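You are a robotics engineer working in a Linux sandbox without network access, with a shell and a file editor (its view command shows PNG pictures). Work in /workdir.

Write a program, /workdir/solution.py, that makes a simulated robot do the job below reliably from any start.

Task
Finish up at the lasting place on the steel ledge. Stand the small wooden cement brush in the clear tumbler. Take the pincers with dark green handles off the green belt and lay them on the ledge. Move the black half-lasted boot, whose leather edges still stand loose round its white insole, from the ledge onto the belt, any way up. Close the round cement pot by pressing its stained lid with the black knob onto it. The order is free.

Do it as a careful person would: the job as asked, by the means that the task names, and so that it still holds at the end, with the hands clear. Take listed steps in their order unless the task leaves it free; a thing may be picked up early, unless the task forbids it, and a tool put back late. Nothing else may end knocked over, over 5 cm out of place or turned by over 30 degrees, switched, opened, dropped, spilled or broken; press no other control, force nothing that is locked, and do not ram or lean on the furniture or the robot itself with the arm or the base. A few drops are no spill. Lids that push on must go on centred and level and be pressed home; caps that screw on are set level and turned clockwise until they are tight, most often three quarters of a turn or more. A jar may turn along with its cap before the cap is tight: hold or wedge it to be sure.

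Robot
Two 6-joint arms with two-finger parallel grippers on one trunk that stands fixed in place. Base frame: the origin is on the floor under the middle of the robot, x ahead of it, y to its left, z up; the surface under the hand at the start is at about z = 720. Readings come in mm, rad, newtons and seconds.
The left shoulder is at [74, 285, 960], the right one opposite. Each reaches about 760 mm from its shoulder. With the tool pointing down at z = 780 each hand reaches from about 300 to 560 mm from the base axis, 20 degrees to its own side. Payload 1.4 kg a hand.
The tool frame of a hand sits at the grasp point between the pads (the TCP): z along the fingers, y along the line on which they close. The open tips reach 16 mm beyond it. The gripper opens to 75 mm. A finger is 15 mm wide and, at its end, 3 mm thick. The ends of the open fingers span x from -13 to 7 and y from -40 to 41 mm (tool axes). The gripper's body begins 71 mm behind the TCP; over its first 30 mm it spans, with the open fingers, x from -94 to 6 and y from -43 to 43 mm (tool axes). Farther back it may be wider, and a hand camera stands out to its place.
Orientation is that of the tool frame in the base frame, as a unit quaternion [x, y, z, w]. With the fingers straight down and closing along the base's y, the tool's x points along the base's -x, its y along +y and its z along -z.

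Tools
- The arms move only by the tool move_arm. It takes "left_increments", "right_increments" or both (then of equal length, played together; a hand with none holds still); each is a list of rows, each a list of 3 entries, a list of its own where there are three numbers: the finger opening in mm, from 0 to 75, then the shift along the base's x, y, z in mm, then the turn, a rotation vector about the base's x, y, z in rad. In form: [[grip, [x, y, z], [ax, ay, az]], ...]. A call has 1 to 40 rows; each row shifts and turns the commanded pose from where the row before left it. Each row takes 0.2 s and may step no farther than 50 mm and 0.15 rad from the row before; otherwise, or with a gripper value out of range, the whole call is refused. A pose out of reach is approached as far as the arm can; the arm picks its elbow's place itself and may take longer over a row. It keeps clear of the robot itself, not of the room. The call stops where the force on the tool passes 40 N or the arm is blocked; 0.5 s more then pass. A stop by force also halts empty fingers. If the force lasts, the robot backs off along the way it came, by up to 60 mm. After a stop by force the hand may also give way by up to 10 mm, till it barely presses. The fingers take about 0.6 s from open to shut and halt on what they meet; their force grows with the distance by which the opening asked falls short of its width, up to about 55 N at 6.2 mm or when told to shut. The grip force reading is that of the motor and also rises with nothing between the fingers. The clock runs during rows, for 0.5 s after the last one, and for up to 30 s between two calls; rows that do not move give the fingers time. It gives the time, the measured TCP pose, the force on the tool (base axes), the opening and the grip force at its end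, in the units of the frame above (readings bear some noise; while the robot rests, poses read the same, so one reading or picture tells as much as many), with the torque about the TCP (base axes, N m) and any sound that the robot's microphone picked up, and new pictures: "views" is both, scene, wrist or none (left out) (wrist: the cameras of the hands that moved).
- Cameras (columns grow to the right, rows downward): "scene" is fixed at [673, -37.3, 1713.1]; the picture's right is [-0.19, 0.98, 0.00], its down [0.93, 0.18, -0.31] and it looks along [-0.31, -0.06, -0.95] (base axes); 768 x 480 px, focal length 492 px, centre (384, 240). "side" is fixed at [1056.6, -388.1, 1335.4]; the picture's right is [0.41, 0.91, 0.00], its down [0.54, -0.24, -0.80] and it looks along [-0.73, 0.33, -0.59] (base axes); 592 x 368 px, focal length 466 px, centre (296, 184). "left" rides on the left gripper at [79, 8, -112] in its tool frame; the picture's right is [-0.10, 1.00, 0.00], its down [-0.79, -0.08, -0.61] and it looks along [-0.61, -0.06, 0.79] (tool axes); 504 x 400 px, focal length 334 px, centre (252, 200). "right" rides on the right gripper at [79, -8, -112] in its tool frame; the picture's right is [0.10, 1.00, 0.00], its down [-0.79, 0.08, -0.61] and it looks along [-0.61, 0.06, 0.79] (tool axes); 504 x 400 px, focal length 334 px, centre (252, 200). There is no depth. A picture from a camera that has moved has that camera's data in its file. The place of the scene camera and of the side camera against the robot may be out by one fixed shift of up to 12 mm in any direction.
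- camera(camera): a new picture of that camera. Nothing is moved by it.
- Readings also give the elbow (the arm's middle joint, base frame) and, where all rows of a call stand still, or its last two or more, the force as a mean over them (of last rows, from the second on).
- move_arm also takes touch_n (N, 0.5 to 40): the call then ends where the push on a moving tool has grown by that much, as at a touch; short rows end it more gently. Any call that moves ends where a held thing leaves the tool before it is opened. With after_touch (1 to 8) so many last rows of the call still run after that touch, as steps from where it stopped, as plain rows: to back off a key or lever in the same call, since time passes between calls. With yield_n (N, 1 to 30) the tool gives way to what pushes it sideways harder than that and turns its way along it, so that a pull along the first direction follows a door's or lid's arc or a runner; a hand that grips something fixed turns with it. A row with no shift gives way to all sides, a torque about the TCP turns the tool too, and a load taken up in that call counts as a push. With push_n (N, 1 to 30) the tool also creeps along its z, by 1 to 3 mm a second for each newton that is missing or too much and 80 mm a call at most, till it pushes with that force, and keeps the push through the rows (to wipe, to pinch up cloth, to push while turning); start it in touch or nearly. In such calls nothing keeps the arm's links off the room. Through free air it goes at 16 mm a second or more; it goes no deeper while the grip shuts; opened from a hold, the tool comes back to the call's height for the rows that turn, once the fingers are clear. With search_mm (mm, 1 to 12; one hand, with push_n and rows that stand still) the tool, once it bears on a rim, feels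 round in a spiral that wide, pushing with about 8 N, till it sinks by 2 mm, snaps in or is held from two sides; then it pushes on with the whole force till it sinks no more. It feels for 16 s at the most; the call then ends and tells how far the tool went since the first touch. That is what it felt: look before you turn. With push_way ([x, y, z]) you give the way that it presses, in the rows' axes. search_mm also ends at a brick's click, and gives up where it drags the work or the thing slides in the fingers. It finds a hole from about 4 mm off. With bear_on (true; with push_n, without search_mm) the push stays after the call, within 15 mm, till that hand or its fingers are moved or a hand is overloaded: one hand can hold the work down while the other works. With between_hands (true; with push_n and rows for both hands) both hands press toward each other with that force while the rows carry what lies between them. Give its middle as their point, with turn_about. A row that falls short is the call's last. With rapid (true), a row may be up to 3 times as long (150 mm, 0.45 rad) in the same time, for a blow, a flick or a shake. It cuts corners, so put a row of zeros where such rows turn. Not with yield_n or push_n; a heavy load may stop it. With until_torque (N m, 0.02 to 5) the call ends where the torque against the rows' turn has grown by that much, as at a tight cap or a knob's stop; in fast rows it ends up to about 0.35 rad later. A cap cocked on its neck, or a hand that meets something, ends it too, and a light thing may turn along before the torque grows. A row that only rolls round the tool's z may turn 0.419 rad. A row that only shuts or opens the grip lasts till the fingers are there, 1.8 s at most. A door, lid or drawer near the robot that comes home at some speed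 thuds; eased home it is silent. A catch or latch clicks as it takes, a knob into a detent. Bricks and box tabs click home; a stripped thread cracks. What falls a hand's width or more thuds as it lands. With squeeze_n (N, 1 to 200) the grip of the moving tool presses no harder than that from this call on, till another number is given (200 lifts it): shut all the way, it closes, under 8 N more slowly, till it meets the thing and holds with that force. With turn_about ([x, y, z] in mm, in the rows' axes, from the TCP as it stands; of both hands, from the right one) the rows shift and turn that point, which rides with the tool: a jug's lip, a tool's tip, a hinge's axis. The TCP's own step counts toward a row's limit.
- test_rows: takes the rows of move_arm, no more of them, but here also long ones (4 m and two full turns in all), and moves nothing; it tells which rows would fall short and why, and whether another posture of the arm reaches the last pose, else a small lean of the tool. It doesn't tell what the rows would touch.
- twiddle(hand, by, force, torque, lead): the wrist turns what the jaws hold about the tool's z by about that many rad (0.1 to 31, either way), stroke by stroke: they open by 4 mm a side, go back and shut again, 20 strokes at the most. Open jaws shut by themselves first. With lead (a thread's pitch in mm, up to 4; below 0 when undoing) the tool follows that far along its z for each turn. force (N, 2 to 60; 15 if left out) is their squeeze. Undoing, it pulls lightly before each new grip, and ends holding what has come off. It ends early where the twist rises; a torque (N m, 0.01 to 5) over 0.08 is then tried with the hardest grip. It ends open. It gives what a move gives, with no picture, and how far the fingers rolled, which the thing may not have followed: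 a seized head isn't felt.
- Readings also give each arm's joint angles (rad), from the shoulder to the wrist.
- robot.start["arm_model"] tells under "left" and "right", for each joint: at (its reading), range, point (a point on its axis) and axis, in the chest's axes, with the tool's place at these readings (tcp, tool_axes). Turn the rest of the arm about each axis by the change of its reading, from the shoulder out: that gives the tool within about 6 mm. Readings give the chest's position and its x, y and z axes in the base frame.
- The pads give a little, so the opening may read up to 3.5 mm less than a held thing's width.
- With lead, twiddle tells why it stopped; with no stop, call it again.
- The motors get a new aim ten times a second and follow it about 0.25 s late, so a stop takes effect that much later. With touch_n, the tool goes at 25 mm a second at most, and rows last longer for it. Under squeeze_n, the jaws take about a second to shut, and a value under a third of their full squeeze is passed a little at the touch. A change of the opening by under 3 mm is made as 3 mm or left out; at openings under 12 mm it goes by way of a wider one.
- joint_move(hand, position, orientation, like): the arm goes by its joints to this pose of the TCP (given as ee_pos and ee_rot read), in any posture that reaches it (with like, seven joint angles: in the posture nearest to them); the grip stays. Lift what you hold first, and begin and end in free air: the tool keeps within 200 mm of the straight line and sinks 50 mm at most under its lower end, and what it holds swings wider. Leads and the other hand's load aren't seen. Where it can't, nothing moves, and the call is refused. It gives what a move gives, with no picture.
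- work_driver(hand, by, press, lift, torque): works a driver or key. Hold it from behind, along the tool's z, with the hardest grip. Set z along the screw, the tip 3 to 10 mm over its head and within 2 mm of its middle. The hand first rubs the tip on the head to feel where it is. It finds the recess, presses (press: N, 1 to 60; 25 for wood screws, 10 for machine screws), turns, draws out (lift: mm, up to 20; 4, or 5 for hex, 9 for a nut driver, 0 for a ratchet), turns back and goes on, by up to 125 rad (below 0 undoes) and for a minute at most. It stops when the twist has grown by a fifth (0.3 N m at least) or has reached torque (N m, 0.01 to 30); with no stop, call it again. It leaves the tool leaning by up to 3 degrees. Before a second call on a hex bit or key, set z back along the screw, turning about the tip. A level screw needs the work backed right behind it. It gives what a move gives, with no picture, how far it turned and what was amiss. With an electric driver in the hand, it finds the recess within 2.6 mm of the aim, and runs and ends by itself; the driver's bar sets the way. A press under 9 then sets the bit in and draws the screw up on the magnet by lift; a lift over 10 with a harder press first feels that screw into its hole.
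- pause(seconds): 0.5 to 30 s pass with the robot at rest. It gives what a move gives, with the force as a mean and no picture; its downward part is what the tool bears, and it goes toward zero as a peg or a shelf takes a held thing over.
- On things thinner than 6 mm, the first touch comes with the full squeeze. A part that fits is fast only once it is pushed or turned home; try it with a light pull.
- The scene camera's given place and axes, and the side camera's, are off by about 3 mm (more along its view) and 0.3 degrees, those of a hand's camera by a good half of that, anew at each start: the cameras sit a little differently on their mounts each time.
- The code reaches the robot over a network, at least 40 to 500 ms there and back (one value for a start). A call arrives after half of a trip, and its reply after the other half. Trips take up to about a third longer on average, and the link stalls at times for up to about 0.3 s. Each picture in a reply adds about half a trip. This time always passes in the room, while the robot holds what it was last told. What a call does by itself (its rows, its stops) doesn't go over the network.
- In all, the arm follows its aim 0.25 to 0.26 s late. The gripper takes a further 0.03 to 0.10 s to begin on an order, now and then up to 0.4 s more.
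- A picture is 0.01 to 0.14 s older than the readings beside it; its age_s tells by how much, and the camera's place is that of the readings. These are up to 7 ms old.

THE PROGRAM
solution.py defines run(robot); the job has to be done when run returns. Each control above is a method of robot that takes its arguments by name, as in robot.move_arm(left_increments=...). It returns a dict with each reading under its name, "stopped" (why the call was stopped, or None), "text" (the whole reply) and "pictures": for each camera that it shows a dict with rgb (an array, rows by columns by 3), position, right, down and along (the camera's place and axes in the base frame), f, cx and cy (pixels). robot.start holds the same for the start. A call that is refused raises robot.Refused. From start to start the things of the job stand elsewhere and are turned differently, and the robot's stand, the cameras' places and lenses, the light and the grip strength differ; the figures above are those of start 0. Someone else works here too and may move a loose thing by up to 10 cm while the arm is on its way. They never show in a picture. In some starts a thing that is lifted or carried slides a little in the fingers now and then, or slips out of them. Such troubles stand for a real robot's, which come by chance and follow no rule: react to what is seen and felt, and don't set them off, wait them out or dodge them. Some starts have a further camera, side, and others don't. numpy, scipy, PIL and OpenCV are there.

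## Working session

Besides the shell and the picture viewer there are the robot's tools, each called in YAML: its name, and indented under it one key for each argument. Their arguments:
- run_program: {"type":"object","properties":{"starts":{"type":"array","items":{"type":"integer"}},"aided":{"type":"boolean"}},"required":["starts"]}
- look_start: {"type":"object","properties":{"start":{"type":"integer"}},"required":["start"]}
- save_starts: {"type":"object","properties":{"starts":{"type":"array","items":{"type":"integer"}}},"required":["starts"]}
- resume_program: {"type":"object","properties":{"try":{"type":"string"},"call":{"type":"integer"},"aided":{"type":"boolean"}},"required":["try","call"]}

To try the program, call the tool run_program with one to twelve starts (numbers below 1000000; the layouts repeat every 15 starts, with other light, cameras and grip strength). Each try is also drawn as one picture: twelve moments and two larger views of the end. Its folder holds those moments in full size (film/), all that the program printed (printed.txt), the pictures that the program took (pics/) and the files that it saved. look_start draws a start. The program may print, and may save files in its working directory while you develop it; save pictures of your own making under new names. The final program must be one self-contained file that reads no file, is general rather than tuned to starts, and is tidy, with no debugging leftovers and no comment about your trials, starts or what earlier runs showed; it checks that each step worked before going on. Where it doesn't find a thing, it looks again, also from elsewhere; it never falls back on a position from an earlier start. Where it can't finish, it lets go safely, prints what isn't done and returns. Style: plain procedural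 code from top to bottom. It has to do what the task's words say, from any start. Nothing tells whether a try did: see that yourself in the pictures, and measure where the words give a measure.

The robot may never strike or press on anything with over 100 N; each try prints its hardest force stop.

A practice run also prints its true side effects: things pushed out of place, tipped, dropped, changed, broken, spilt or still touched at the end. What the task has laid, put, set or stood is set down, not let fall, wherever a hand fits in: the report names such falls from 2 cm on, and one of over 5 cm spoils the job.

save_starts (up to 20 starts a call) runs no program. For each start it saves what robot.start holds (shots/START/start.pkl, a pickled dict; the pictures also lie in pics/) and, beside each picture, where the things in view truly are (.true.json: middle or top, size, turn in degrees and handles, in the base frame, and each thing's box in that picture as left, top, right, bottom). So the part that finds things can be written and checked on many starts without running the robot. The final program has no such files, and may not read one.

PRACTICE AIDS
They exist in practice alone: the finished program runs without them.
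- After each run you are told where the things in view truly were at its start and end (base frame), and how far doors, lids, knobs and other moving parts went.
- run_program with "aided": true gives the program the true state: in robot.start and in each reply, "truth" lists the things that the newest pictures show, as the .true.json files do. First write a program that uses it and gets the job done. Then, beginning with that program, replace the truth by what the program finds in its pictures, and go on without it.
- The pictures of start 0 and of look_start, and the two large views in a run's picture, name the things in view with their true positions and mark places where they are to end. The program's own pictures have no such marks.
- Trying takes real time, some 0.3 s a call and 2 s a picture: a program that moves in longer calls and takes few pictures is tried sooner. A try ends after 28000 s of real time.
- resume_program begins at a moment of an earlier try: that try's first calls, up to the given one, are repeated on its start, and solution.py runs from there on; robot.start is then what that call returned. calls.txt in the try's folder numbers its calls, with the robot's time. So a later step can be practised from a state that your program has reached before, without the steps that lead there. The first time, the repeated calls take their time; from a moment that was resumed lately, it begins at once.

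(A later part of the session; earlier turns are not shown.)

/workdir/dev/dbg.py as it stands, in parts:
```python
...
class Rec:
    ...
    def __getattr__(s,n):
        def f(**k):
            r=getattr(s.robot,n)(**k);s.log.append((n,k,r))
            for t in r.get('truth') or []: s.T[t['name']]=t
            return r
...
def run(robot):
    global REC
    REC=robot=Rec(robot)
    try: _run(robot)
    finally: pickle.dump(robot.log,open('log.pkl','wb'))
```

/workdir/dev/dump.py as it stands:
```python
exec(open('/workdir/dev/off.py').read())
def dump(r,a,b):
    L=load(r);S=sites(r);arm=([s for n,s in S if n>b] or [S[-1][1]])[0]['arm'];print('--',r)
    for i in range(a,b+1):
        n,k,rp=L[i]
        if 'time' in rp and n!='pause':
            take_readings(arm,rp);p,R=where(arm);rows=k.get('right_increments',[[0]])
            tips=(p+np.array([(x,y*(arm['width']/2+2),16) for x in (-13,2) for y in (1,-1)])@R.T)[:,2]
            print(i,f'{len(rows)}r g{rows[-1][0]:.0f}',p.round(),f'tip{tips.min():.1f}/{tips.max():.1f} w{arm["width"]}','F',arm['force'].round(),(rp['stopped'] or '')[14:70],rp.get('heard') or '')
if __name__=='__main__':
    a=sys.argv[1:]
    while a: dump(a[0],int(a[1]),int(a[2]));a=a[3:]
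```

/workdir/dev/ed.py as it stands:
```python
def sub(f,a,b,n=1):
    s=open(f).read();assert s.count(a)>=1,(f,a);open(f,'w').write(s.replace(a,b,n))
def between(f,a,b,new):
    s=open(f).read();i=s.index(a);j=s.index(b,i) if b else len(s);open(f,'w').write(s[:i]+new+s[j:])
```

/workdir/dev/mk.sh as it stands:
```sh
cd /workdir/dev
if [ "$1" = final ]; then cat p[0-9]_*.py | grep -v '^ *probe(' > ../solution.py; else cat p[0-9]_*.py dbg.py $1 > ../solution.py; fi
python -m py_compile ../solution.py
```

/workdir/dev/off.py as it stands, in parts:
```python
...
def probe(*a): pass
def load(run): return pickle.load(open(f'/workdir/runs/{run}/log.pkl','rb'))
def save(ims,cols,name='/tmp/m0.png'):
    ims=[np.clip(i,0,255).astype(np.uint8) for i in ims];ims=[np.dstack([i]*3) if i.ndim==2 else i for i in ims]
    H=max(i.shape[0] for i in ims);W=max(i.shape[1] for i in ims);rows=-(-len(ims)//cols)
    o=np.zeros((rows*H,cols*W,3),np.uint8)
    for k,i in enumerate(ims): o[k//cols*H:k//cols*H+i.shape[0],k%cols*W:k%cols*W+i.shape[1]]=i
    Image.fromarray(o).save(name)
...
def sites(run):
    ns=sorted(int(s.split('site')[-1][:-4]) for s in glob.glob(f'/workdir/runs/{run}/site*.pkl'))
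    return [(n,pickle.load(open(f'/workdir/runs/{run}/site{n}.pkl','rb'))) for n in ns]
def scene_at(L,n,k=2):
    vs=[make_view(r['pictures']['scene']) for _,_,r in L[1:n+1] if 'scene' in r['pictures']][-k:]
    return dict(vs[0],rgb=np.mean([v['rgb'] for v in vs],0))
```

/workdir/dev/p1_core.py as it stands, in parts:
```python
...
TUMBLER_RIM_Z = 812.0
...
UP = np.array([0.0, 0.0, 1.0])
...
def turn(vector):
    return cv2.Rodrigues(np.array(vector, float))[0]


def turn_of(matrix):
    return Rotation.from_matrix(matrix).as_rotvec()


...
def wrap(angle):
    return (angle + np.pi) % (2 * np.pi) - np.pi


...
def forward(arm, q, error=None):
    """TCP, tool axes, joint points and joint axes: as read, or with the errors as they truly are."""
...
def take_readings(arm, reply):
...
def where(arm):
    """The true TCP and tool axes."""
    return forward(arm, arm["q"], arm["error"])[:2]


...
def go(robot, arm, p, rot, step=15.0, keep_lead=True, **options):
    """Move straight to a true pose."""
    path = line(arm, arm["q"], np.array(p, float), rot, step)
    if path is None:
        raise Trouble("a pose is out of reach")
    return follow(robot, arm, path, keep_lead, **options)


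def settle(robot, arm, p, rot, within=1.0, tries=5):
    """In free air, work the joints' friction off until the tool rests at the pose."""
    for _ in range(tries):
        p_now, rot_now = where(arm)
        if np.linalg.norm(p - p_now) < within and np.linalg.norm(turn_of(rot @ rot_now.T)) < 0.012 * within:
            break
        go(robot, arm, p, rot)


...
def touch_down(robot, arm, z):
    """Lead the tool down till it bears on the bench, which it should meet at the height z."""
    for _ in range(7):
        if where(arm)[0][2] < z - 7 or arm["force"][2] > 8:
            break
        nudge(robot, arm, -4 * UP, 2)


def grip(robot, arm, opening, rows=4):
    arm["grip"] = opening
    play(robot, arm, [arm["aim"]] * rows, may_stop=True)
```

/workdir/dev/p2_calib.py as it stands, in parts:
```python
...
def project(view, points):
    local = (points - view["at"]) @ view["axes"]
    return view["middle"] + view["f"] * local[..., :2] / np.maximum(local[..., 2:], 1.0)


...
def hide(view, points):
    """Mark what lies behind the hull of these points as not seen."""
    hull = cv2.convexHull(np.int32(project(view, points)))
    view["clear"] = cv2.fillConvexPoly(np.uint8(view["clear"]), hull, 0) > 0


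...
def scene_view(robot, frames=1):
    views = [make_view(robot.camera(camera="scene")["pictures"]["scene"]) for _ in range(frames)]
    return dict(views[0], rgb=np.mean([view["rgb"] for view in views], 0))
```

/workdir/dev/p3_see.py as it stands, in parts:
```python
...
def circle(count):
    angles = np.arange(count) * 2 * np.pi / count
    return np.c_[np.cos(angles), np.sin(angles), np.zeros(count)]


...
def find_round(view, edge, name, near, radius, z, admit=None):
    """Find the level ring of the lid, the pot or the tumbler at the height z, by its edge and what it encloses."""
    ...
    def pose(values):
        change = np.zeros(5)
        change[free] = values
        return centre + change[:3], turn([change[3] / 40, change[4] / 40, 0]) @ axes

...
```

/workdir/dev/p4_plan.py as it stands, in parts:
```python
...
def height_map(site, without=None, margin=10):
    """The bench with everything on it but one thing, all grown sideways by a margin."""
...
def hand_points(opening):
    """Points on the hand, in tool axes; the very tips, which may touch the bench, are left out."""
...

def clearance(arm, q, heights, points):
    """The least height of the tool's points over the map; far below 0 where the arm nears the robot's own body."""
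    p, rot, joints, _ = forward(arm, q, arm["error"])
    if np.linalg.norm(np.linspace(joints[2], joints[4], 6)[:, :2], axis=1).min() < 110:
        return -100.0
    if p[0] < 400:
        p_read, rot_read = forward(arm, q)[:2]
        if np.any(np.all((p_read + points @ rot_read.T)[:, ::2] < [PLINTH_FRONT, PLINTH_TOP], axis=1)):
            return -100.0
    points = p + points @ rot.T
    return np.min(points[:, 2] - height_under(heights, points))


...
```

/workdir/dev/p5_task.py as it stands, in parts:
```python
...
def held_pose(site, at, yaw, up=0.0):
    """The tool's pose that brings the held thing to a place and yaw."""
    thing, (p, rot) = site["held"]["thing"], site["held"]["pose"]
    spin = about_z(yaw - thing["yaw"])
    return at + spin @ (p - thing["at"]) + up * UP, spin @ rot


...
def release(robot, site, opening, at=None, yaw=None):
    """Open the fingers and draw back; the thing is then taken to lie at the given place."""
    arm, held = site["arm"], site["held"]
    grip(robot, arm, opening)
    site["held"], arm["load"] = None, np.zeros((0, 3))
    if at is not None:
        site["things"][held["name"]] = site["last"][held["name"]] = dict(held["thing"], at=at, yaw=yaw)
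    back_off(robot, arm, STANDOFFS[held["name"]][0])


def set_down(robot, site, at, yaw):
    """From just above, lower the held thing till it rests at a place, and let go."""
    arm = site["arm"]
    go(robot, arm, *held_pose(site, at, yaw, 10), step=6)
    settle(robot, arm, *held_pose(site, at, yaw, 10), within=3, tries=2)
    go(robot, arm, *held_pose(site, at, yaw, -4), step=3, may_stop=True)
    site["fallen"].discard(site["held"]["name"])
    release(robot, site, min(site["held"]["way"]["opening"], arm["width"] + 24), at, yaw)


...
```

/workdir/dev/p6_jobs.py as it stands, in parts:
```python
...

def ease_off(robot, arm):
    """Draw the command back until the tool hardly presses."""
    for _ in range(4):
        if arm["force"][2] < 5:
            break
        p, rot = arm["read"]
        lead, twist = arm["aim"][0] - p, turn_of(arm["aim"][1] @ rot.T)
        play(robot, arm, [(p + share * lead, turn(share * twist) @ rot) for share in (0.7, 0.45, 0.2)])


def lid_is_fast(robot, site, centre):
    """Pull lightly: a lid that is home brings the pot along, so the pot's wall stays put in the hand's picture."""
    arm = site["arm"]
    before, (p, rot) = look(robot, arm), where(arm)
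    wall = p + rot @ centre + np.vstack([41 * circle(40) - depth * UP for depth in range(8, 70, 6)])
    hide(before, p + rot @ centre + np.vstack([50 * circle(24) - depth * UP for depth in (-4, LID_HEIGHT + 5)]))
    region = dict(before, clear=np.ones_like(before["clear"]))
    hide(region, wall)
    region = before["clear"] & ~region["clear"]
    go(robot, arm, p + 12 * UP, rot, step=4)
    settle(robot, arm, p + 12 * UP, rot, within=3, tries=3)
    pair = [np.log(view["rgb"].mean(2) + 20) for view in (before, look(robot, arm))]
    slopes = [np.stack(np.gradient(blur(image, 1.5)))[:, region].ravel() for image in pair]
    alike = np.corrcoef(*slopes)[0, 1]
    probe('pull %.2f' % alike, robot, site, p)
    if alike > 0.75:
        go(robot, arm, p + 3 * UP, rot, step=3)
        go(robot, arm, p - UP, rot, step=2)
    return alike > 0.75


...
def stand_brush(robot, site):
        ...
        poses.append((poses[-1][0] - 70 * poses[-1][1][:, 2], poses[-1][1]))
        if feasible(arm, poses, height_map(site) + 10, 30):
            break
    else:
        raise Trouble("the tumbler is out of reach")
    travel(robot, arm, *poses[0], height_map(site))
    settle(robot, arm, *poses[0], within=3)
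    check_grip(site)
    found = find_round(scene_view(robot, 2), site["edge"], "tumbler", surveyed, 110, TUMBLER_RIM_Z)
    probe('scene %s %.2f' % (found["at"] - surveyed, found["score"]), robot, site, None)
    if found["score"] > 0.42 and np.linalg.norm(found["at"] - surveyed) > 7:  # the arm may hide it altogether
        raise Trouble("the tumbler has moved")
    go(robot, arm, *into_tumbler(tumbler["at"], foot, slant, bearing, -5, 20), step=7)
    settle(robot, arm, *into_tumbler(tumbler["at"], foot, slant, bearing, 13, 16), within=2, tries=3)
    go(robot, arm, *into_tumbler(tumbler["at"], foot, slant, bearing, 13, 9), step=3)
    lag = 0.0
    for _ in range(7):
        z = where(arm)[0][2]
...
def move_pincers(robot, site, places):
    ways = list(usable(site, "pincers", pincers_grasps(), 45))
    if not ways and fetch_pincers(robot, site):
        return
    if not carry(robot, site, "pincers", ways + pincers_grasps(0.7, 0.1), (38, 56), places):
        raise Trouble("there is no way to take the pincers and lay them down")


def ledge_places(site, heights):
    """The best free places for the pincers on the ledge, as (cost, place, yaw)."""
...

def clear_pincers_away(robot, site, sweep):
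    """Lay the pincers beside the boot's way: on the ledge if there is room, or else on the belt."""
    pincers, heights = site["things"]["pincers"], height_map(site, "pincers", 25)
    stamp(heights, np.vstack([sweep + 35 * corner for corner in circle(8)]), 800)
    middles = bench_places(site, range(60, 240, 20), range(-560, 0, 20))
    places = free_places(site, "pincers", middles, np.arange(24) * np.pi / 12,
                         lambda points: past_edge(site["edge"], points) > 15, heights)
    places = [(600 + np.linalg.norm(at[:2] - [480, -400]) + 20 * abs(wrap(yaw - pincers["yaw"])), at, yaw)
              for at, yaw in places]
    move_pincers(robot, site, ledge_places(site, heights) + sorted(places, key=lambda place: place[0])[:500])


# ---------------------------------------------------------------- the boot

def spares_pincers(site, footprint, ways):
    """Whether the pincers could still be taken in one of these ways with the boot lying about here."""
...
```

View /workdir/runs/030_start192/film.png

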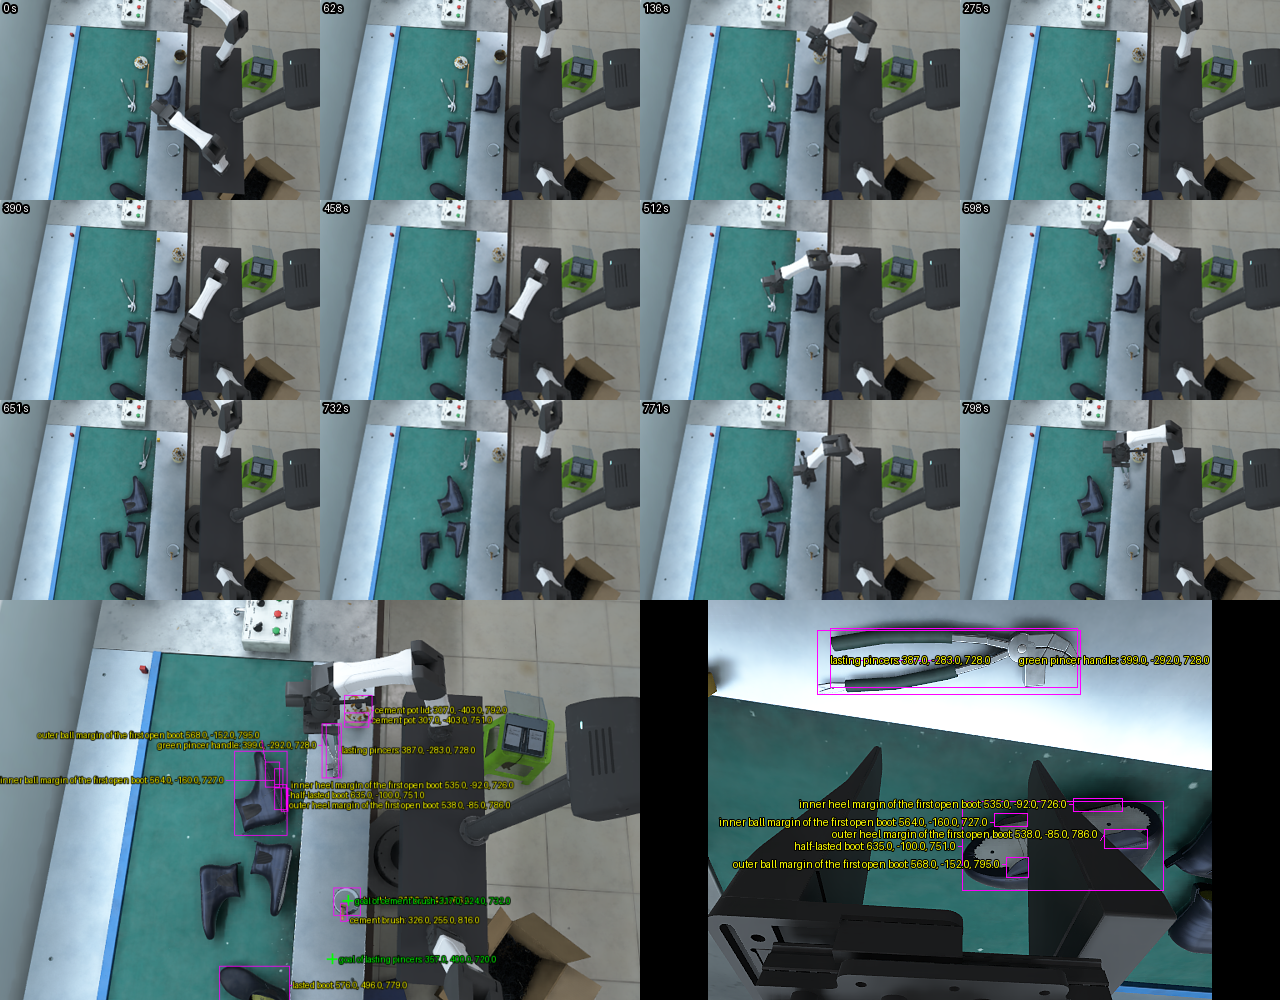

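```bash
cd /workdir/dev; cat > /tmp/e.py <<'E'
exec(open('ed.py').read())
sub('dbg.py',"""            for t in r.get('truth')""","""            if r.get('stopped'): print(len(s.log)-1,'STOP',str(r['stopped'])[11:75].replace('(right hand)',''),f"of{len(k.get('right_increments',[]))}",file=s.notes,flush=True)
            for t in r.get('truth')""")
sub('dbg.py',"""    finally: pickle.dump(robot.log,open('log.pkl','wb'))""","""    finally:
        pickle.dump(robot.log,open('log.pkl','wb'))
        pickle.dump([(n,k,dict(r,pictures={})) for n,k,r in robot.log],open('lite.pkl','wb'))""")
sub('off.py',"def load(run): return pickle.load(open(f'/workdir/runs/{run}/log.pkl','rb'))","def load(run): return pickle.load(open([f for f in (f'/workdir/runs/{run}/log.pkl',f'/workdir/runs/{run}/lite.pkl') if os.path.exists(f)][0],'rb'))")
E
python /tmp/e.py; sh mk.sh; python dump.py 030_start191 166 176; cat > /tmp/a.py <<'E'
exec(open('/workdir/dev/off.py').read())
L=load('030_start191');arm=sites('030_start191')[-1][1]['arm']
for i in (171,172):
    take_readings(arm,L[i-1][2]);p,R=arm['read'];d=where(arm)[0]-p;o=[]
    for g,s,t in L[i][1]['right_increments']:
        p=p+s;R=turn(t)@R;o.append(f"{(p+d).round().astype(int).tolist()} y{np.arctan2(R[1,1],R[0,1]):.1f} t{np.arccos(-R[2,2]):.2f}")
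    print(i,*o[::2],sep='\n ')
E
python /tmp/a.py
```

```text
-- 030_start191
166 2r g75 [ 608. -126.  734.] tip718.2/724.2 w74.5 F [-8. -3.  7.]  
167 2r g75 [ 608. -126.  733.] tip717.7/723.7 w74.5 F [-10.  -3.   8.]  
168 2r g75 [ 608. -126.  733.] tip717.3/723.3 w74.5 F [-13.  -5.  11.]  
169 6r g0 [ 611. -126.  733.] tip717.5/723.6 w44.5 F [-8. -3.  7.]  
170 7r g0 [ 597. -130.  750.] tip733.8/740.6 w44.5 F [-1.  0. -5.]  
171 3r g0 [ 609. -127.  779.] tip763.6/769.8 w44.5 F [-1. -0. -5.]  
172 35r g0 [ 328. -202.  786.] tip770.0/776.0 w0.0 F [-1. -1.  1.]  35 (right hand): the held thing left the tool; the comm 
173 4r g75 [ 328. -202.  786.] tip769.0/777.0 w74.9 F [ 0. -0.  0.]  
174 8r g75 [ 332. -236.  864.] tip848.1/855.0 w74.9 F [-2.  2. -4.]  
175 25r g75 [ 200. -558.  980.] tip964.0/964.4 w74.9 F [-0.  4. -2.]  
171
 [602, -129, 760] y1.5 t0.48
 [611, -126, 780] y1.5 t0.52
172
 [589, -132, 772] y1.5 t0.43
 [576, -138, 776] y1.7 t0.41
 [562, -144, 777] y1.8 t0.38
 [547, -150, 777] y1.9 t0.36
 [532, -156, 778] y2.0 t0.33
 [516, -163, 778] y2.1 t0.32
 [499, -169, 777] y2.2 t0.30
 [482, -175, 777] y2.4 t0.29
 [465, -181, 776] y2.5 t0.28
 [446, -186, 775] y2.6 t0.27
 [427, -192, 773] y2.7 t0.27
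 [407, -197, 771] y2.8 t0.28
 [387, -201, 768] y2.9 t0.28
 [366, -205, 765] y3.1 t0.30
 [344, -209, 762] y-3.1 t0.32
 [322, -212, 758] y-3.0 t0.34
 [299, -214, 754] y-2.9 t0.37
 [287, -215, 741] y-2.8 t0.39
```

run_program:
  starts: [192]

```text
start 192: the program ran to its end; ended at 951 s after 531 calls; force stops 0; side effects: none; picture: runs/031_start192/film.png
truly, at the start (base frame, mm): cement brush middle [507.0, -260.0, 720.0], turned 0.0 degrees; tea glass top [315.0, 220.0, 732.0], turned 62.0 degrees; lasting pincers middle [602.0, -112.0, 724.0], turned 101.0 degrees; steel ledge top [357.0, 400.0, 720.0], turned 0.0 degrees; half-lasted boot middle [380.0, -131.0, 755.0], turned -89.0 degrees; cement pot middle [296.0, -395.0, 751.0], turned -103.0 degrees; outer heel margin of the first open boot middle [296.0, -80.0, 790.0], turned to 72.0 degrees (shut 0.0, open 125.0); tumbler middle [315.0, 220.0, 766.0], turned 62.0 degrees; outer ball margin of the first open boot middle [297.0, -153.0, 799.0], turned to 72.0 degrees (shut 0.0, open 125.0); inner heel margin of the first open boot middle [291.0, -85.0, 730.0], turned to 72.0 degrees (shut 0.0, open 125.0); lasted boot middle [566.0, 166.0, 749.0], turned 84.0 degrees; inner ball margin of the first open boot middle [291.0, -159.0, 731.0], turned to 72.0 degrees (shut 0.0, open 125.0); green pincer handle middle [628.0, -114.0, 724.0], turned to 12.9 degrees (shut 0.0, open 32.0)
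truly, at the end (base frame, mm): cement brush middle [539.0, -251.0, 720.0], turned 168.0 degrees; tea glass top [315.0, 220.0, 732.0], turned 62.0 degrees; lasting pincers middle [602.0, -112.0, 724.0], turned 101.0 degrees; steel ledge top [357.0, 400.0, 720.0], turned 0.0 degrees; half-lasted boot middle [380.0, -131.0, 755.0], turned -89.0 degrees; cement pot middle [296.0, -395.0, 751.0], turned -103.0 degrees; cement pot lid middle [296.0, -395.0, 792.0], turned -14.0 degrees; flask cap middle [202.0, 772.0, 636.0], turned 0.0 degrees; tumbler middle [315.0, 220.0, 766.0], turned 62.0 degrees; lasted boot middle [576.0, 496.0, 779.0], turned -19.0 degrees
truly, parts that move: outer heel margin of the first open boot turns from 0 (shut) to 125 (open) degrees: 72 at the start, 72 to 72 on the way, 72 at the end; outer ball margin of the first open boot turns from 0 (shut) to 125 (open) degrees: 72 at the start, 72 to 72 on the way, 72 at the end; inner heel margin of the first open boot turns from 0 (shut) to 125 (open) degrees: 72 at the start, 72 to 72 on the way, 72 at the end; inner ball margin of the first open boot turns from 0 (shut) to 125 (open) degrees: 72 at the start, 72 to 72 on the way, 72 at the end; green pincer handle turns from 0 (shut) to 32 (open) degrees: 12.9 at the start, 12.9 to 12.9 on the way, 12.9 at the end; start button slides from 0 (shut) to 4 (open) mm: -0 at the start, -0 to -0 on the way, -0 at the end; belt direction switch turns from -40 (shut) to 40 (open) degrees: -40 at the start, -40 to -40 on the way, -40 at the end; stop button slides from 0 (shut) to 4 (open) mm: -0 at the start, -0 to -0 on the way, -0 at the end
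uble in standing the brush in the tumbler: the tumbler has moved
Trouble in standing the brush in the tumbler: the tumbler has moved
Trouble in standing the brush in the tumbler: the tumbler has moved
Trouble in standing the brush in the tumbler: the arm stopped: stopped in row 1 (right hand): the held thing left the tool; the commanded pose is now the measured one
Trouble in standing the brush in the tumbler: the tumbler has moved
Trouble in standing the brush in the tumbler: the tumbler has moved
Trouble in standing the brush in the tumbler: the tumbler has moved
Trouble in moving the boot onto the belt: there is no room for the boot on the belt
Trouble in moving the boot onto the belt: there is no room for the boot on the belt
Trouble in moving the boot onto the belt: there is no room for the boot on the belt
Trouble in moving the boot onto the belt: there is no room for the boot on the belt
Trouble in moving the boot onto the belt: there is no room for the boot on the belt
Trouble in moving the boot onto the belt: there is no room for the boot on the belt
Trouble in moving the boot onto the belt: there is no room for the boot on the belt
Trouble in moving the boot onto the belt: there is no room for the boot on the belt
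Trouble in moving the boot onto the belt: there is no room for the boot on the belt
Trouble in moving the boot onto the belt: there is no room for the boot on the belt
Trouble in laying the pincers on the ledge: there is no way to take the pincers and lay them down
Trouble in laying the pincers on the ledge: there is no way to take the pincers and lay them down
Trouble in laying the pincers on the ledge: there is no way to take the pincers and lay them down
Trouble in laying the pincers on the ledge: there is no way to take the pincers and lay them down
Trouble in laying the pincers on the ledge: there is no way to take the pincers and lay them down
Trouble in laying the pincers on the ledge: there is no way to take the pincers and lay them down
Trouble in laying the pincers on the ledge: there is no way to take the pincers and lay them down
Trouble in laying the pincers on the ledge: there is no way to take the pincers and lay them down
Trouble in laying the pincers on the ledge: there is no way to take the pincers and lay them down
Trouble in laying the pincers on the ledge: there is no way to take the pincers and lay them down
Not done: standing the brush in the tumbler; moving the boot onto the belt; laying the pincers on the ledge
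```

```bash
cd /workdir; sed -n '100,122p' runs/030_start192/calls.txt | awk '{printf "%s:%.1f ", $1, $2-p; p=$2}'; printf 'def run(robot):\n    print(robot.start["stopped"], robot.start["right_contact_force"], robot.start["right_ee_pos"])\n' > solution.py
```

```text
100:157.0 101:1.2 102:3.0 103:3.0 104:2.4 105:1.7 106:1.8 107:1.6 108:1.4 109:1.3 110:1.0 111:1.0 112:1.6 113:1.2 114:1.2 115:1.2 116:0.0 117:1.5 118:0.8 119:1.1 120:0.1 121:7.8 122:2.1 
```

resume_program:
  try: "030_start192"
  call: 112

```text
start 192: the program ran to its end; ended at 178 s after 0 calls; force stops 0; side effects: cement pot/cap is still touched; picture: runs/032_start192/film.png
truly, at the start (base frame, mm): cement brush middle [507.0, -260.0, 720.0], turned 0.0 degrees; tea glass top [315.0, 220.0, 732.0], turned 62.0 degrees; lasting pincers middle [602.0, -112.0, 724.0], turned 101.0 degrees; steel ledge top [357.0, 400.0, 720.0], turned 0.0 degrees; half-lasted boot middle [380.0, -131.0, 755.0], turned -89.0 degrees; cement pot middle [296.0, -395.0, 751.0], turned -103.0 degrees; outer heel margin of the first open boot middle [296.0, -80.0, 790.0], turned to 72.0 degrees (shut 0.0, open 125.0); tumbler middle [315.0, 220.0, 766.0], turned 62.0 degrees; outer ball margin of the first open boot middle [297.0, -153.0, 799.0], turned to 72.0 degrees (shut 0.0, open 125.0); inner heel margin of the first open boot middle [291.0, -85.0, 730.0], turned to 72.0 degrees (shut 0.0, open 125.0); lasted boot middle [566.0, 166.0, 749.0], turned 84.0 degrees; inner ball margin of the first open boot middle [291.0, -159.0, 731.0], turned to 72.0 degrees (shut 0.0, open 125.0); green pincer handle middle [628.0, -114.0, 724.0], turned to 12.9 degrees (shut 0.0, open 32.0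)
truly, at the end (base frame, mm): cement brush middle [506.0, -260.0, 720.0], turned -1.0 degrees; tea glass top [315.0, 220.0, 732.0], turned 62.0 degrees; lasting pincers middle [602.0, -112.0, 724.0], turned 101.0 degrees; steel ledge top [357.0, 400.0, 720.0], turned 0.0 degrees; half-lasted boot middle [380.0, -131.0, 755.0], turned -89.0 degrees; cement pot middle [307.0, -403.0, 751.0], turned -105.0 degrees; cement pot lid middle [308.0, -406.0, 796.0], turned -14.0 degrees; outer ball margin of the first open boot middle [297.0, -153.0, 799.0], turned to 72.0 degrees (shut 0.0, open 125.0); inner ball margin of the first open boot middle [291.0, -159.0, 731.0], turned to 72.0 degrees (shut 0.0, open 125.0); outer heel margin of the first open boot middle [296.0, -80.0, 790.0], turned to 72.0 degrees (shut 0.0, open 125.0); inner heel margin of the first open boot middle [291.0, -85.0, 730.0], turned to 72.0 degrees (shut 0.0, open 125.0); flask cap middle [202.0, 772.0, 636.0], turned 0.0 degrees; start button middle [601.0, -667.0, 788.0], slid to -0.0 (shut 0.0, open 4.0); tumbler middle [315.0, 220.0, 766.0], turned 62.0 degrees; green pincer handle middle [628.0, -114.0, 724.0], turned to 12.9 degrees (shut 0.0, open 32.0); stop button middle [601.0, -733.0, 788.0], slid to -0.0 (shut 0.0, open 4.0)
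truly, parts that move: outer heel margin of the first open boot turns from 0 (shut) to 125 (open) degrees: 72 at the start, 72 to 72 on the way, 72 at the end; outer ball margin of the first open boot turns from 0 (shut) to 125 (open) degrees: 72 at the start, 72 to 72 on the way, 72 at the end; inner heel margin of the first open boot turns from 0 (shut) to 125 (open) degrees: 72 at the start, 72 to 72 on the way, 72 at the end; inner ball margin of the first open boot turns from 0 (shut) to 125 (open) degrees: 72 at the start, 72 to 72 on the way, 72 at the end; green pincer handle turns from 0 (shut) to 32 (open) degrees: 12.9 at the start, 12.9 to 12.9 on the way, 12.9 at the end; start button slides from 0 (shut) to 4 (open) mm: -0 at the start, -0 to -0 on the way, -0 at the end; belt direction switch turns from -40 (shut) to 40 (open) degrees: -40 at the start, -40 to -40 on the way, -40 at the end; stop button slides from 0 (shut) to 4 (open) mm: -0 at the start, -0 to -0 on the way, -0 at the end
None [-5.6, 0.5, 35.9] [300.7, -397.6, 802.8]
```

```bash
cd /workdir; awk '{if(($1>=120&&$1<=129)||($1>=165&&$1<=181)||($1>=210&&$1<=220)||($1>=246&&$1<=256)||$1>=284) printf "%s%s:%.1f ", $1, ($4=="move_arm"?"":substr($4,1,1)), $2-p; p=$2}' runs/030_start192/calls.txt
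```

```text
120c:0.1 121:7.8 122:2.1 123:1.6 124:1.6 125:2.3 126:1.6 127:3.6 128c:0.1 129c:0.2 165:1.0 166:1.6 167:1.6 168:1.2 169:1.1 170:1.0 171:1.0 172p:1.6 173:1.2 174:1.2 175:1.6 176:2.3 177p:1.1 178c:0.1 179:2.9 180c:0.1 181c:0.2 210c:0.2 211:8.7 212:1.0 213:2.1 214:1.6 215:1.6 216:2.2 217:1.3 218:3.2 219c:0.1 220c:0.2 246c:0.2 247:8.7 248:1.0 249:2.1 250:1.5 251:1.6 252:2.2 253:1.6 254:3.3 255c:0.1 256c:0.2 284c:0.1 285:3.3 286:1.1 287:0.8 288:0.9 289:1.2 290:1.3 291:1.0 292:1.0 293:1.2 294:1.6 295:2.3 296p:1.1 297c:0.1 298:1.5 299:6.6 300c:0.1 301c:0.2 302:10.1 303p:1.1 304c:0.3 305:1.8 306:0.8 307:0.9 308p:1.1 309c:0.1 310:1.7 311:0.8 312:0.9 313:1.5 314:1.0 315:1.0 316:1.0 317:1.0 318:1.0 319:2.0 320:3.1 321:1.0 322:0.8 323:0.9 324:1.6 325:1.7 326:2.2 327:4.7 328c:0.1 329c:0.1 330:9.5 331p:1.1 332c:0.1 333:1.7 334p:1.1 335c:0.2 336:1.8 337:0.8 338:1.2 339:1.0 340:1.1 341:1.0 342:1.0 343:1.0 344:2.0 345:2.8 346:1.8 347:2.2 348:5.0 349c:0.2 350c:0.1 351:8.9 352p:1.1 353c:0.1 354:1.9 355:0.8 356p:1.1 357c:0.1 358:1.8 359:1.4 360:1.0 361:1.0 362:1.0 363:2.3 364:2.1 365:1.1 366:3.8 367:1.6 368:0.8 369:1.4 370:1.7 371:2.2 372:3.3 373c:0.1 374c:0.1 375:7.5 376p:1.1 377c:0.1 378:1.5 379:0.9 380p:1.1 381c:0.1 382:2.9 383:0.8 384:1.3 385:2.0 386:1.2 387:0.8 388:0.8 389:0.8 390:5.7 391:1.7 392:1.0 393:1.0 394:2.9 395:1.0 396:2.9 397:4.1 398c:0.1 399c:0.1 400:6.7 401p:1.1 402c:0.1 403:1.5 404:0.8 405:0.8 406p:1.1 407c:0.1 408:2.9 409:1.0 410:0.8 411:0.8 412:1.5 413:0.8 414:0.8 415:2.2 416:1.2 417:0.8 418:0.9 419:0.8 420:1.9 421:1.2 422:0.8 423:0.9 424:1.6 425:1.8 426:2.9 427:4.0 428c:0.1 429c:0.2 430:8.7 431p:1.1 432c:0.1 433:2.1 434:0.8 435:0.9 436p:1.1 437c:0.1 438:1.5 439:0.9 440:1.5 441:1.0 442:1.0 443:1.0 444:1.0 445:1.1 446:2.2 447:3.0 448:1.8 449:2.2 450:6.3 451c:0.0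 452c:0.2 453:9.1 454p:1.1 455c:0.1 456:1.8 457:0.8 458:0.9 459p:1.2 460c:0.1 461:1.6 462:0.8 463:0.8 464:1.3 465:1.0 466:1.0 467:1.0 468:1.0 469:1.1 470:1.0 471:2.0 472:2.0 473:1.0 474:4.8 475:1.9 476:1.6 477:1.6 478:2.2 479:8.2 480c:0.1 481c:0.2 482:12.8 483p:1.1 484c:0.1 
```

resume_program:
  try: "030_start192"
  call: 399

```text
start 192: the program ran to its end; ended at 652 s after 0 calls; force stops 0; side effects: none; picture: runs/033_start192/film.png
truly, at the start (base frame, mm): cement brush middle [507.0, -260.0, 720.0], turned 0.0 degrees; tea glass top [315.0, 220.0, 732.0], turned 62.0 degrees; lasting pincers middle [602.0, -112.0, 724.0], turned 101.0 degrees; steel ledge top [357.0, 400.0, 720.0], turned 0.0 degrees; half-lasted boot middle [380.0, -131.0, 755.0], turned -89.0 degrees; cement pot middle [296.0, -395.0, 751.0], turned -103.0 degrees; outer heel margin of the first open boot middle [296.0, -80.0, 790.0], turned to 72.0 degrees (shut 0.0, open 125.0); tumbler middle [315.0, 220.0, 766.0], turned 62.0 degrees; outer ball margin of the first open boot middle [297.0, -153.0, 799.0], turned to 72.0 degrees (shut 0.0, open 125.0); inner heel margin of the first open boot middle [291.0, -85.0, 730.0], turned to 72.0 degrees (shut 0.0, open 125.0); lasted boot middle [566.0, 166.0, 749.0], turned 84.0 degrees; inner ball margin of the first open boot middle [291.0, -159.0, 731.0], turned to 72.0 degrees (shut 0.0, open 125.0); green pincer handle middle [628.0, -114.0, 724.0], turned to 12.9 degrees (shut 0.0, open 32.0)
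truly, at the end (base frame, mm): cement brush middle [326.0, 270.0, 814.0], turned 166.0 degrees; tea glass top [321.0, 237.0, 732.0], turned 56.0 degrees; lasting pincers middle [532.0, -410.0, 724.0], turned 84.0 degrees; steel ledge top [357.0, 400.0, 720.0], turned 0.0 degrees; half-lasted boot middle [591.0, -94.0, 751.0], turned -70.0 degrees; cement pot middle [307.0, -403.0, 751.0], turned -104.0 degrees; cement pot lid middle [310.0, -405.0, 797.0], turned -14.0 degrees; flask cap middle [202.0, 772.0, 636.0], turned 0.0 degrees; start button middle [601.0, -667.0, 788.0], slid to -0.0 (shut 0.0, open 4.0); green pincer handle middle [540.0, -422.0, 724.0], turned to 0.0 degrees (shut 0.0, open 32.0); stop button middle [601.0, -733.0, 788.0], slid to -0.0 (shut 0.0, open 4.0); tumbler middle [321.0, 237.0, 766.0], turned 56.0 degrees; lasted boot middle [576.0, 496.0, 779.0], turned -19.0 degrees
truly, parts that move: outer heel margin of the first open boot turns from 0 (shut) to 125 (open) degrees: 72 at the start, 71.7 to 72 on the way, 71.7 at the end; outer ball margin of the first open boot turns from 0 (shut) to 125 (open) degrees: 72 at the start, 71.8 to 72 on the way, 71.8 at the end; inner heel margin of the first open boot turns from 0 (shut) to 125 (open) degrees: 72 at the start, 72 to 72 on the way, 72 at the end; inner ball margin of the first open boot turns from 0 (shut) to 125 (open) degrees: 72 at the start, 72 to 72 on the way, 72 at the end; green pincer handle turns from 0 (shut) to 32 (open) degrees: 12.9 at the start, -0 to 12.9 on the way, 0 at the end; start button slides from 0 (shut) to 4 (open) mm: -0 at the start, -0 to -0 on the way, -0 at the end; stop button slides from 0 (shut) to 4 (open) mm: -0 at the start, -0 to -0 on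 the way, -0 at the end; belt direction switch turns from -40 (shut) to 40 (open) degrees: -40 at the start, -40 to -40 on the way, -40 at the end
None [0.3, -0.5, -0.9] [241.1, -572.8, 929.4]
```

```bash
cd /workdir/dev; cat > /tmp/e.py <<'E'
exec(open('ed.py').read())
# guarded settle, ease off before every release
sub('p1_core.py','''def settle(robot, arm, p, rot, within=1.0, tries=5):
    """In free air, work the joints' friction off until the tool rests at the pose."""
    for _ in range(tries):
        p_now, rot_now = where(arm)
        if np.linalg.norm(p - p_now) < within and np.linalg.norm(turn_of(rot @ rot_now.T)) < 0.012 * within:
            break
''','''def bears(arm):
    """Whether the tool, or what it holds, presses on something below."""
    return arm["force"][2] > 8


def settle(robot, arm, p, rot, within=1.0, tries=5):
    """Work the joints' friction off until the tool rests at the pose, or meets something."""
    for _ in range(tries):
        p_now, rot_now = where(arm)
        if max(np.linalg.norm(p - p_now), np.linalg.norm(turn_of(rot @ rot_now.T)) / 0.012) < within or bears(arm):
            break
''')
sub('p1_core.py','z - 7 or arm["force"][2] > 8:','z - 7 or bears(arm):')
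s=open('p6_jobs.py').read();i=s.index('def ease_off');j=s.index('def lid_is_fast');blk=s[i:j];open('p6_jobs.py','w').write(s[:i]+s[j:])
sub('p1_core.py','def grip(robot',blk+'def grip(robot')
sub('p5_task.py','''    arm, held = site["arm"], site["held"]
    grip(robot, arm, opening)
''','''    arm, held = site["arm"], site["held"]
    ease_off(robot, arm)
    grip(robot, arm, opening)
''')
sub('p5_task.py','''    go(robot, arm, *held_pose(site, at, yaw, -4), step=3, may_stop=True)
''','''    if not bears(arm):
        go(robot, arm, *held_pose(site, at, yaw, -4), step=3, may_stop=True)
''')
sub('p1_core.py','''for share in (0.7, 0.45, 0.2)])''','''for share in (0.7, 0.45, 0.2)], may_stop=True)''')
# arm mask
sub('p4_plan.py','''def clearance(arm, q''','''def hide_arm(view, arm):
    """Mark what the arm covers in a fixed camera's view as not seen."""
    p, rot, joints, _ = forward(arm, arm["q"], arm["error"])
    ball = np.vstack([circle(8), UP, -UP])
    for first in (1, 2, 3):
        hide(view, np.vstack([joint + 62 * ball for joint in joints[first:first + 2]]))
    hide(view, np.vstack([p + hand_points(arm["width"]) @ rot.T, joints[4] + 62 * ball]))
    return view


def clearance(arm, q''')
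sub('p6_jobs.py','''    found = find_round(scene_view(robot, 2), site["edge"], "tumbler", surveyed, 110, TUMBLER_RIM_Z)
''','''    found = find_round(hide_arm(scene_view(robot, 2), arm), site["edge"], "tumbler", surveyed, 100, TUMBLER_RIM_Z)
''')
# low carries first
between('p6_jobs.py','def clear_pincers_away','''    pincers, heights = site["things"]["pincers"], height_map(site, "pincers", 25)''','''def clear_pincers_away(robot, site, sweep):
    """Lay the pincers beside the boot's way: on the belt, where they need not pass over anything, or on the ledge."""
''')
between('p6_jobs.py','''    places = [(600 + np''','''

# ---------------------------------------------------------------- the boot''','''    places = [(np.linalg.norm(at[:2] - [480, -400]) + 20 * abs(wrap(yaw - pincers["yaw"])) - 300, at, yaw)
              for at, yaw in places]
    move_pincers(robot, site, sorted(places, key=lambda place: place[0])[:500] + ledge_places(site, heights))
''')
E
python /tmp/e.py; cat > /tmp/a.py <<'E'
exec(open('/workdir/dev/off.py').read())
import re
ims=[]
for d in sorted(glob.glob('/workdir/runs/0[23]*_start*/log.pkl')):
    run=d.split('/')[-2]
    calls=[int(l.split()[0]) for l in open(f'/workdir/runs/{run}/notes.txt') if ' scene ' in l]
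    if not calls: continue
    L=load(run);S=sites(run)
    for c in calls[:3]:
        s=[x for n,x in S if n<c][-1];arm=s['arm'];take_readings(arm,[r for _,_,r in L[:c] if 'time' in r][-1]);t=s['things']['tumbler']['at']
        a=find_round(scene_at(L,c),s['edge'],'tumbler',t,100,812.)
        v=hide_arm(scene_at(L,c),arm);b=find_round(v,s['edge'],'tumbler',t,100,812.)
        f=find_round(v,s['edge'],'tumbler',t,100,812.,lambda p:np.linalg.norm(p-t,axis=-1)>7)
        print(run,c,'plain',(a['at']-t)[:2],f"{a['score']:.2f} masked",(b['at']-t)[:2],f"{b['score']:.2f}/{b['seen']:.2f} false {f['score']:.2f}")
    px=project(v,t[None])[0].astype(int);im=v['rgb'].copy();im[~v['clear'],0]+=70;im=np.pad(im,((150,150),(150,150),(0,0)))
    ims.append(im[px[1]:px[1]+300,px[0]:px[0]+300])
save(ims,5)
E
python /tmp/a.py
```

```text
020_start103 118 plain [0. 0.] 0.67 masked [1.5 0. ] 0.49/0.69 false 0.39
022_start137 124 plain [0. 0.] 0.70 masked [4.5 0. ] 0.53/0.81 false 0.45
023_start150 112 plain [0. 0.] 0.67 masked [0. 0.] 0.52/0.72 false 0.33
024_start164 141 plain [4.5 0. ] 0.78 masked [4.5 0. ] 0.78/1.00 false 0.57
024_start166 129 plain [0.  1.5] 0.35 masked [0.  1.5] 0.37/0.53 false 0.24
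028_start174 111 plain [0. 0.] 0.60 masked [1.5 0. ] 0.45/0.61 false 0.39
029_start175 108 plain [-1.5  0. ] 0.59 masked [ 49.5 -60. ] 0.28/1.00 false 0.28
029_start182 117 plain [1.5 1.5] 0.53 masked [1.5 0. ] 0.45/0.62 false 0.31
030_start187 117 plain [0. 0.] 0.76 masked [0. 0.] 0.76/1.00 false 0.60
030_start189 116 plain [0. 0.] 0.75 masked [0. 0.] 0.75/1.00 false 0.40
030_start191 114 plain [1.5 0. ] 0.79 masked [ 3.  -1.5] 0.76/1.00 false 0.52
031_start192 116 plain [-25.5 -25.5] 0.50 masked [-22.5  93. ] 0.22/1.00 false 0.22
031_start192 150 plain [-24. -30.] 0.49 masked [-22.5  91.5] 0.22/1.00 false 0.22
031_start192 183 plain [-27.  -34.5] 0.51 masked [-22.5  87. ] 0.22/1.00 false 0.22
```

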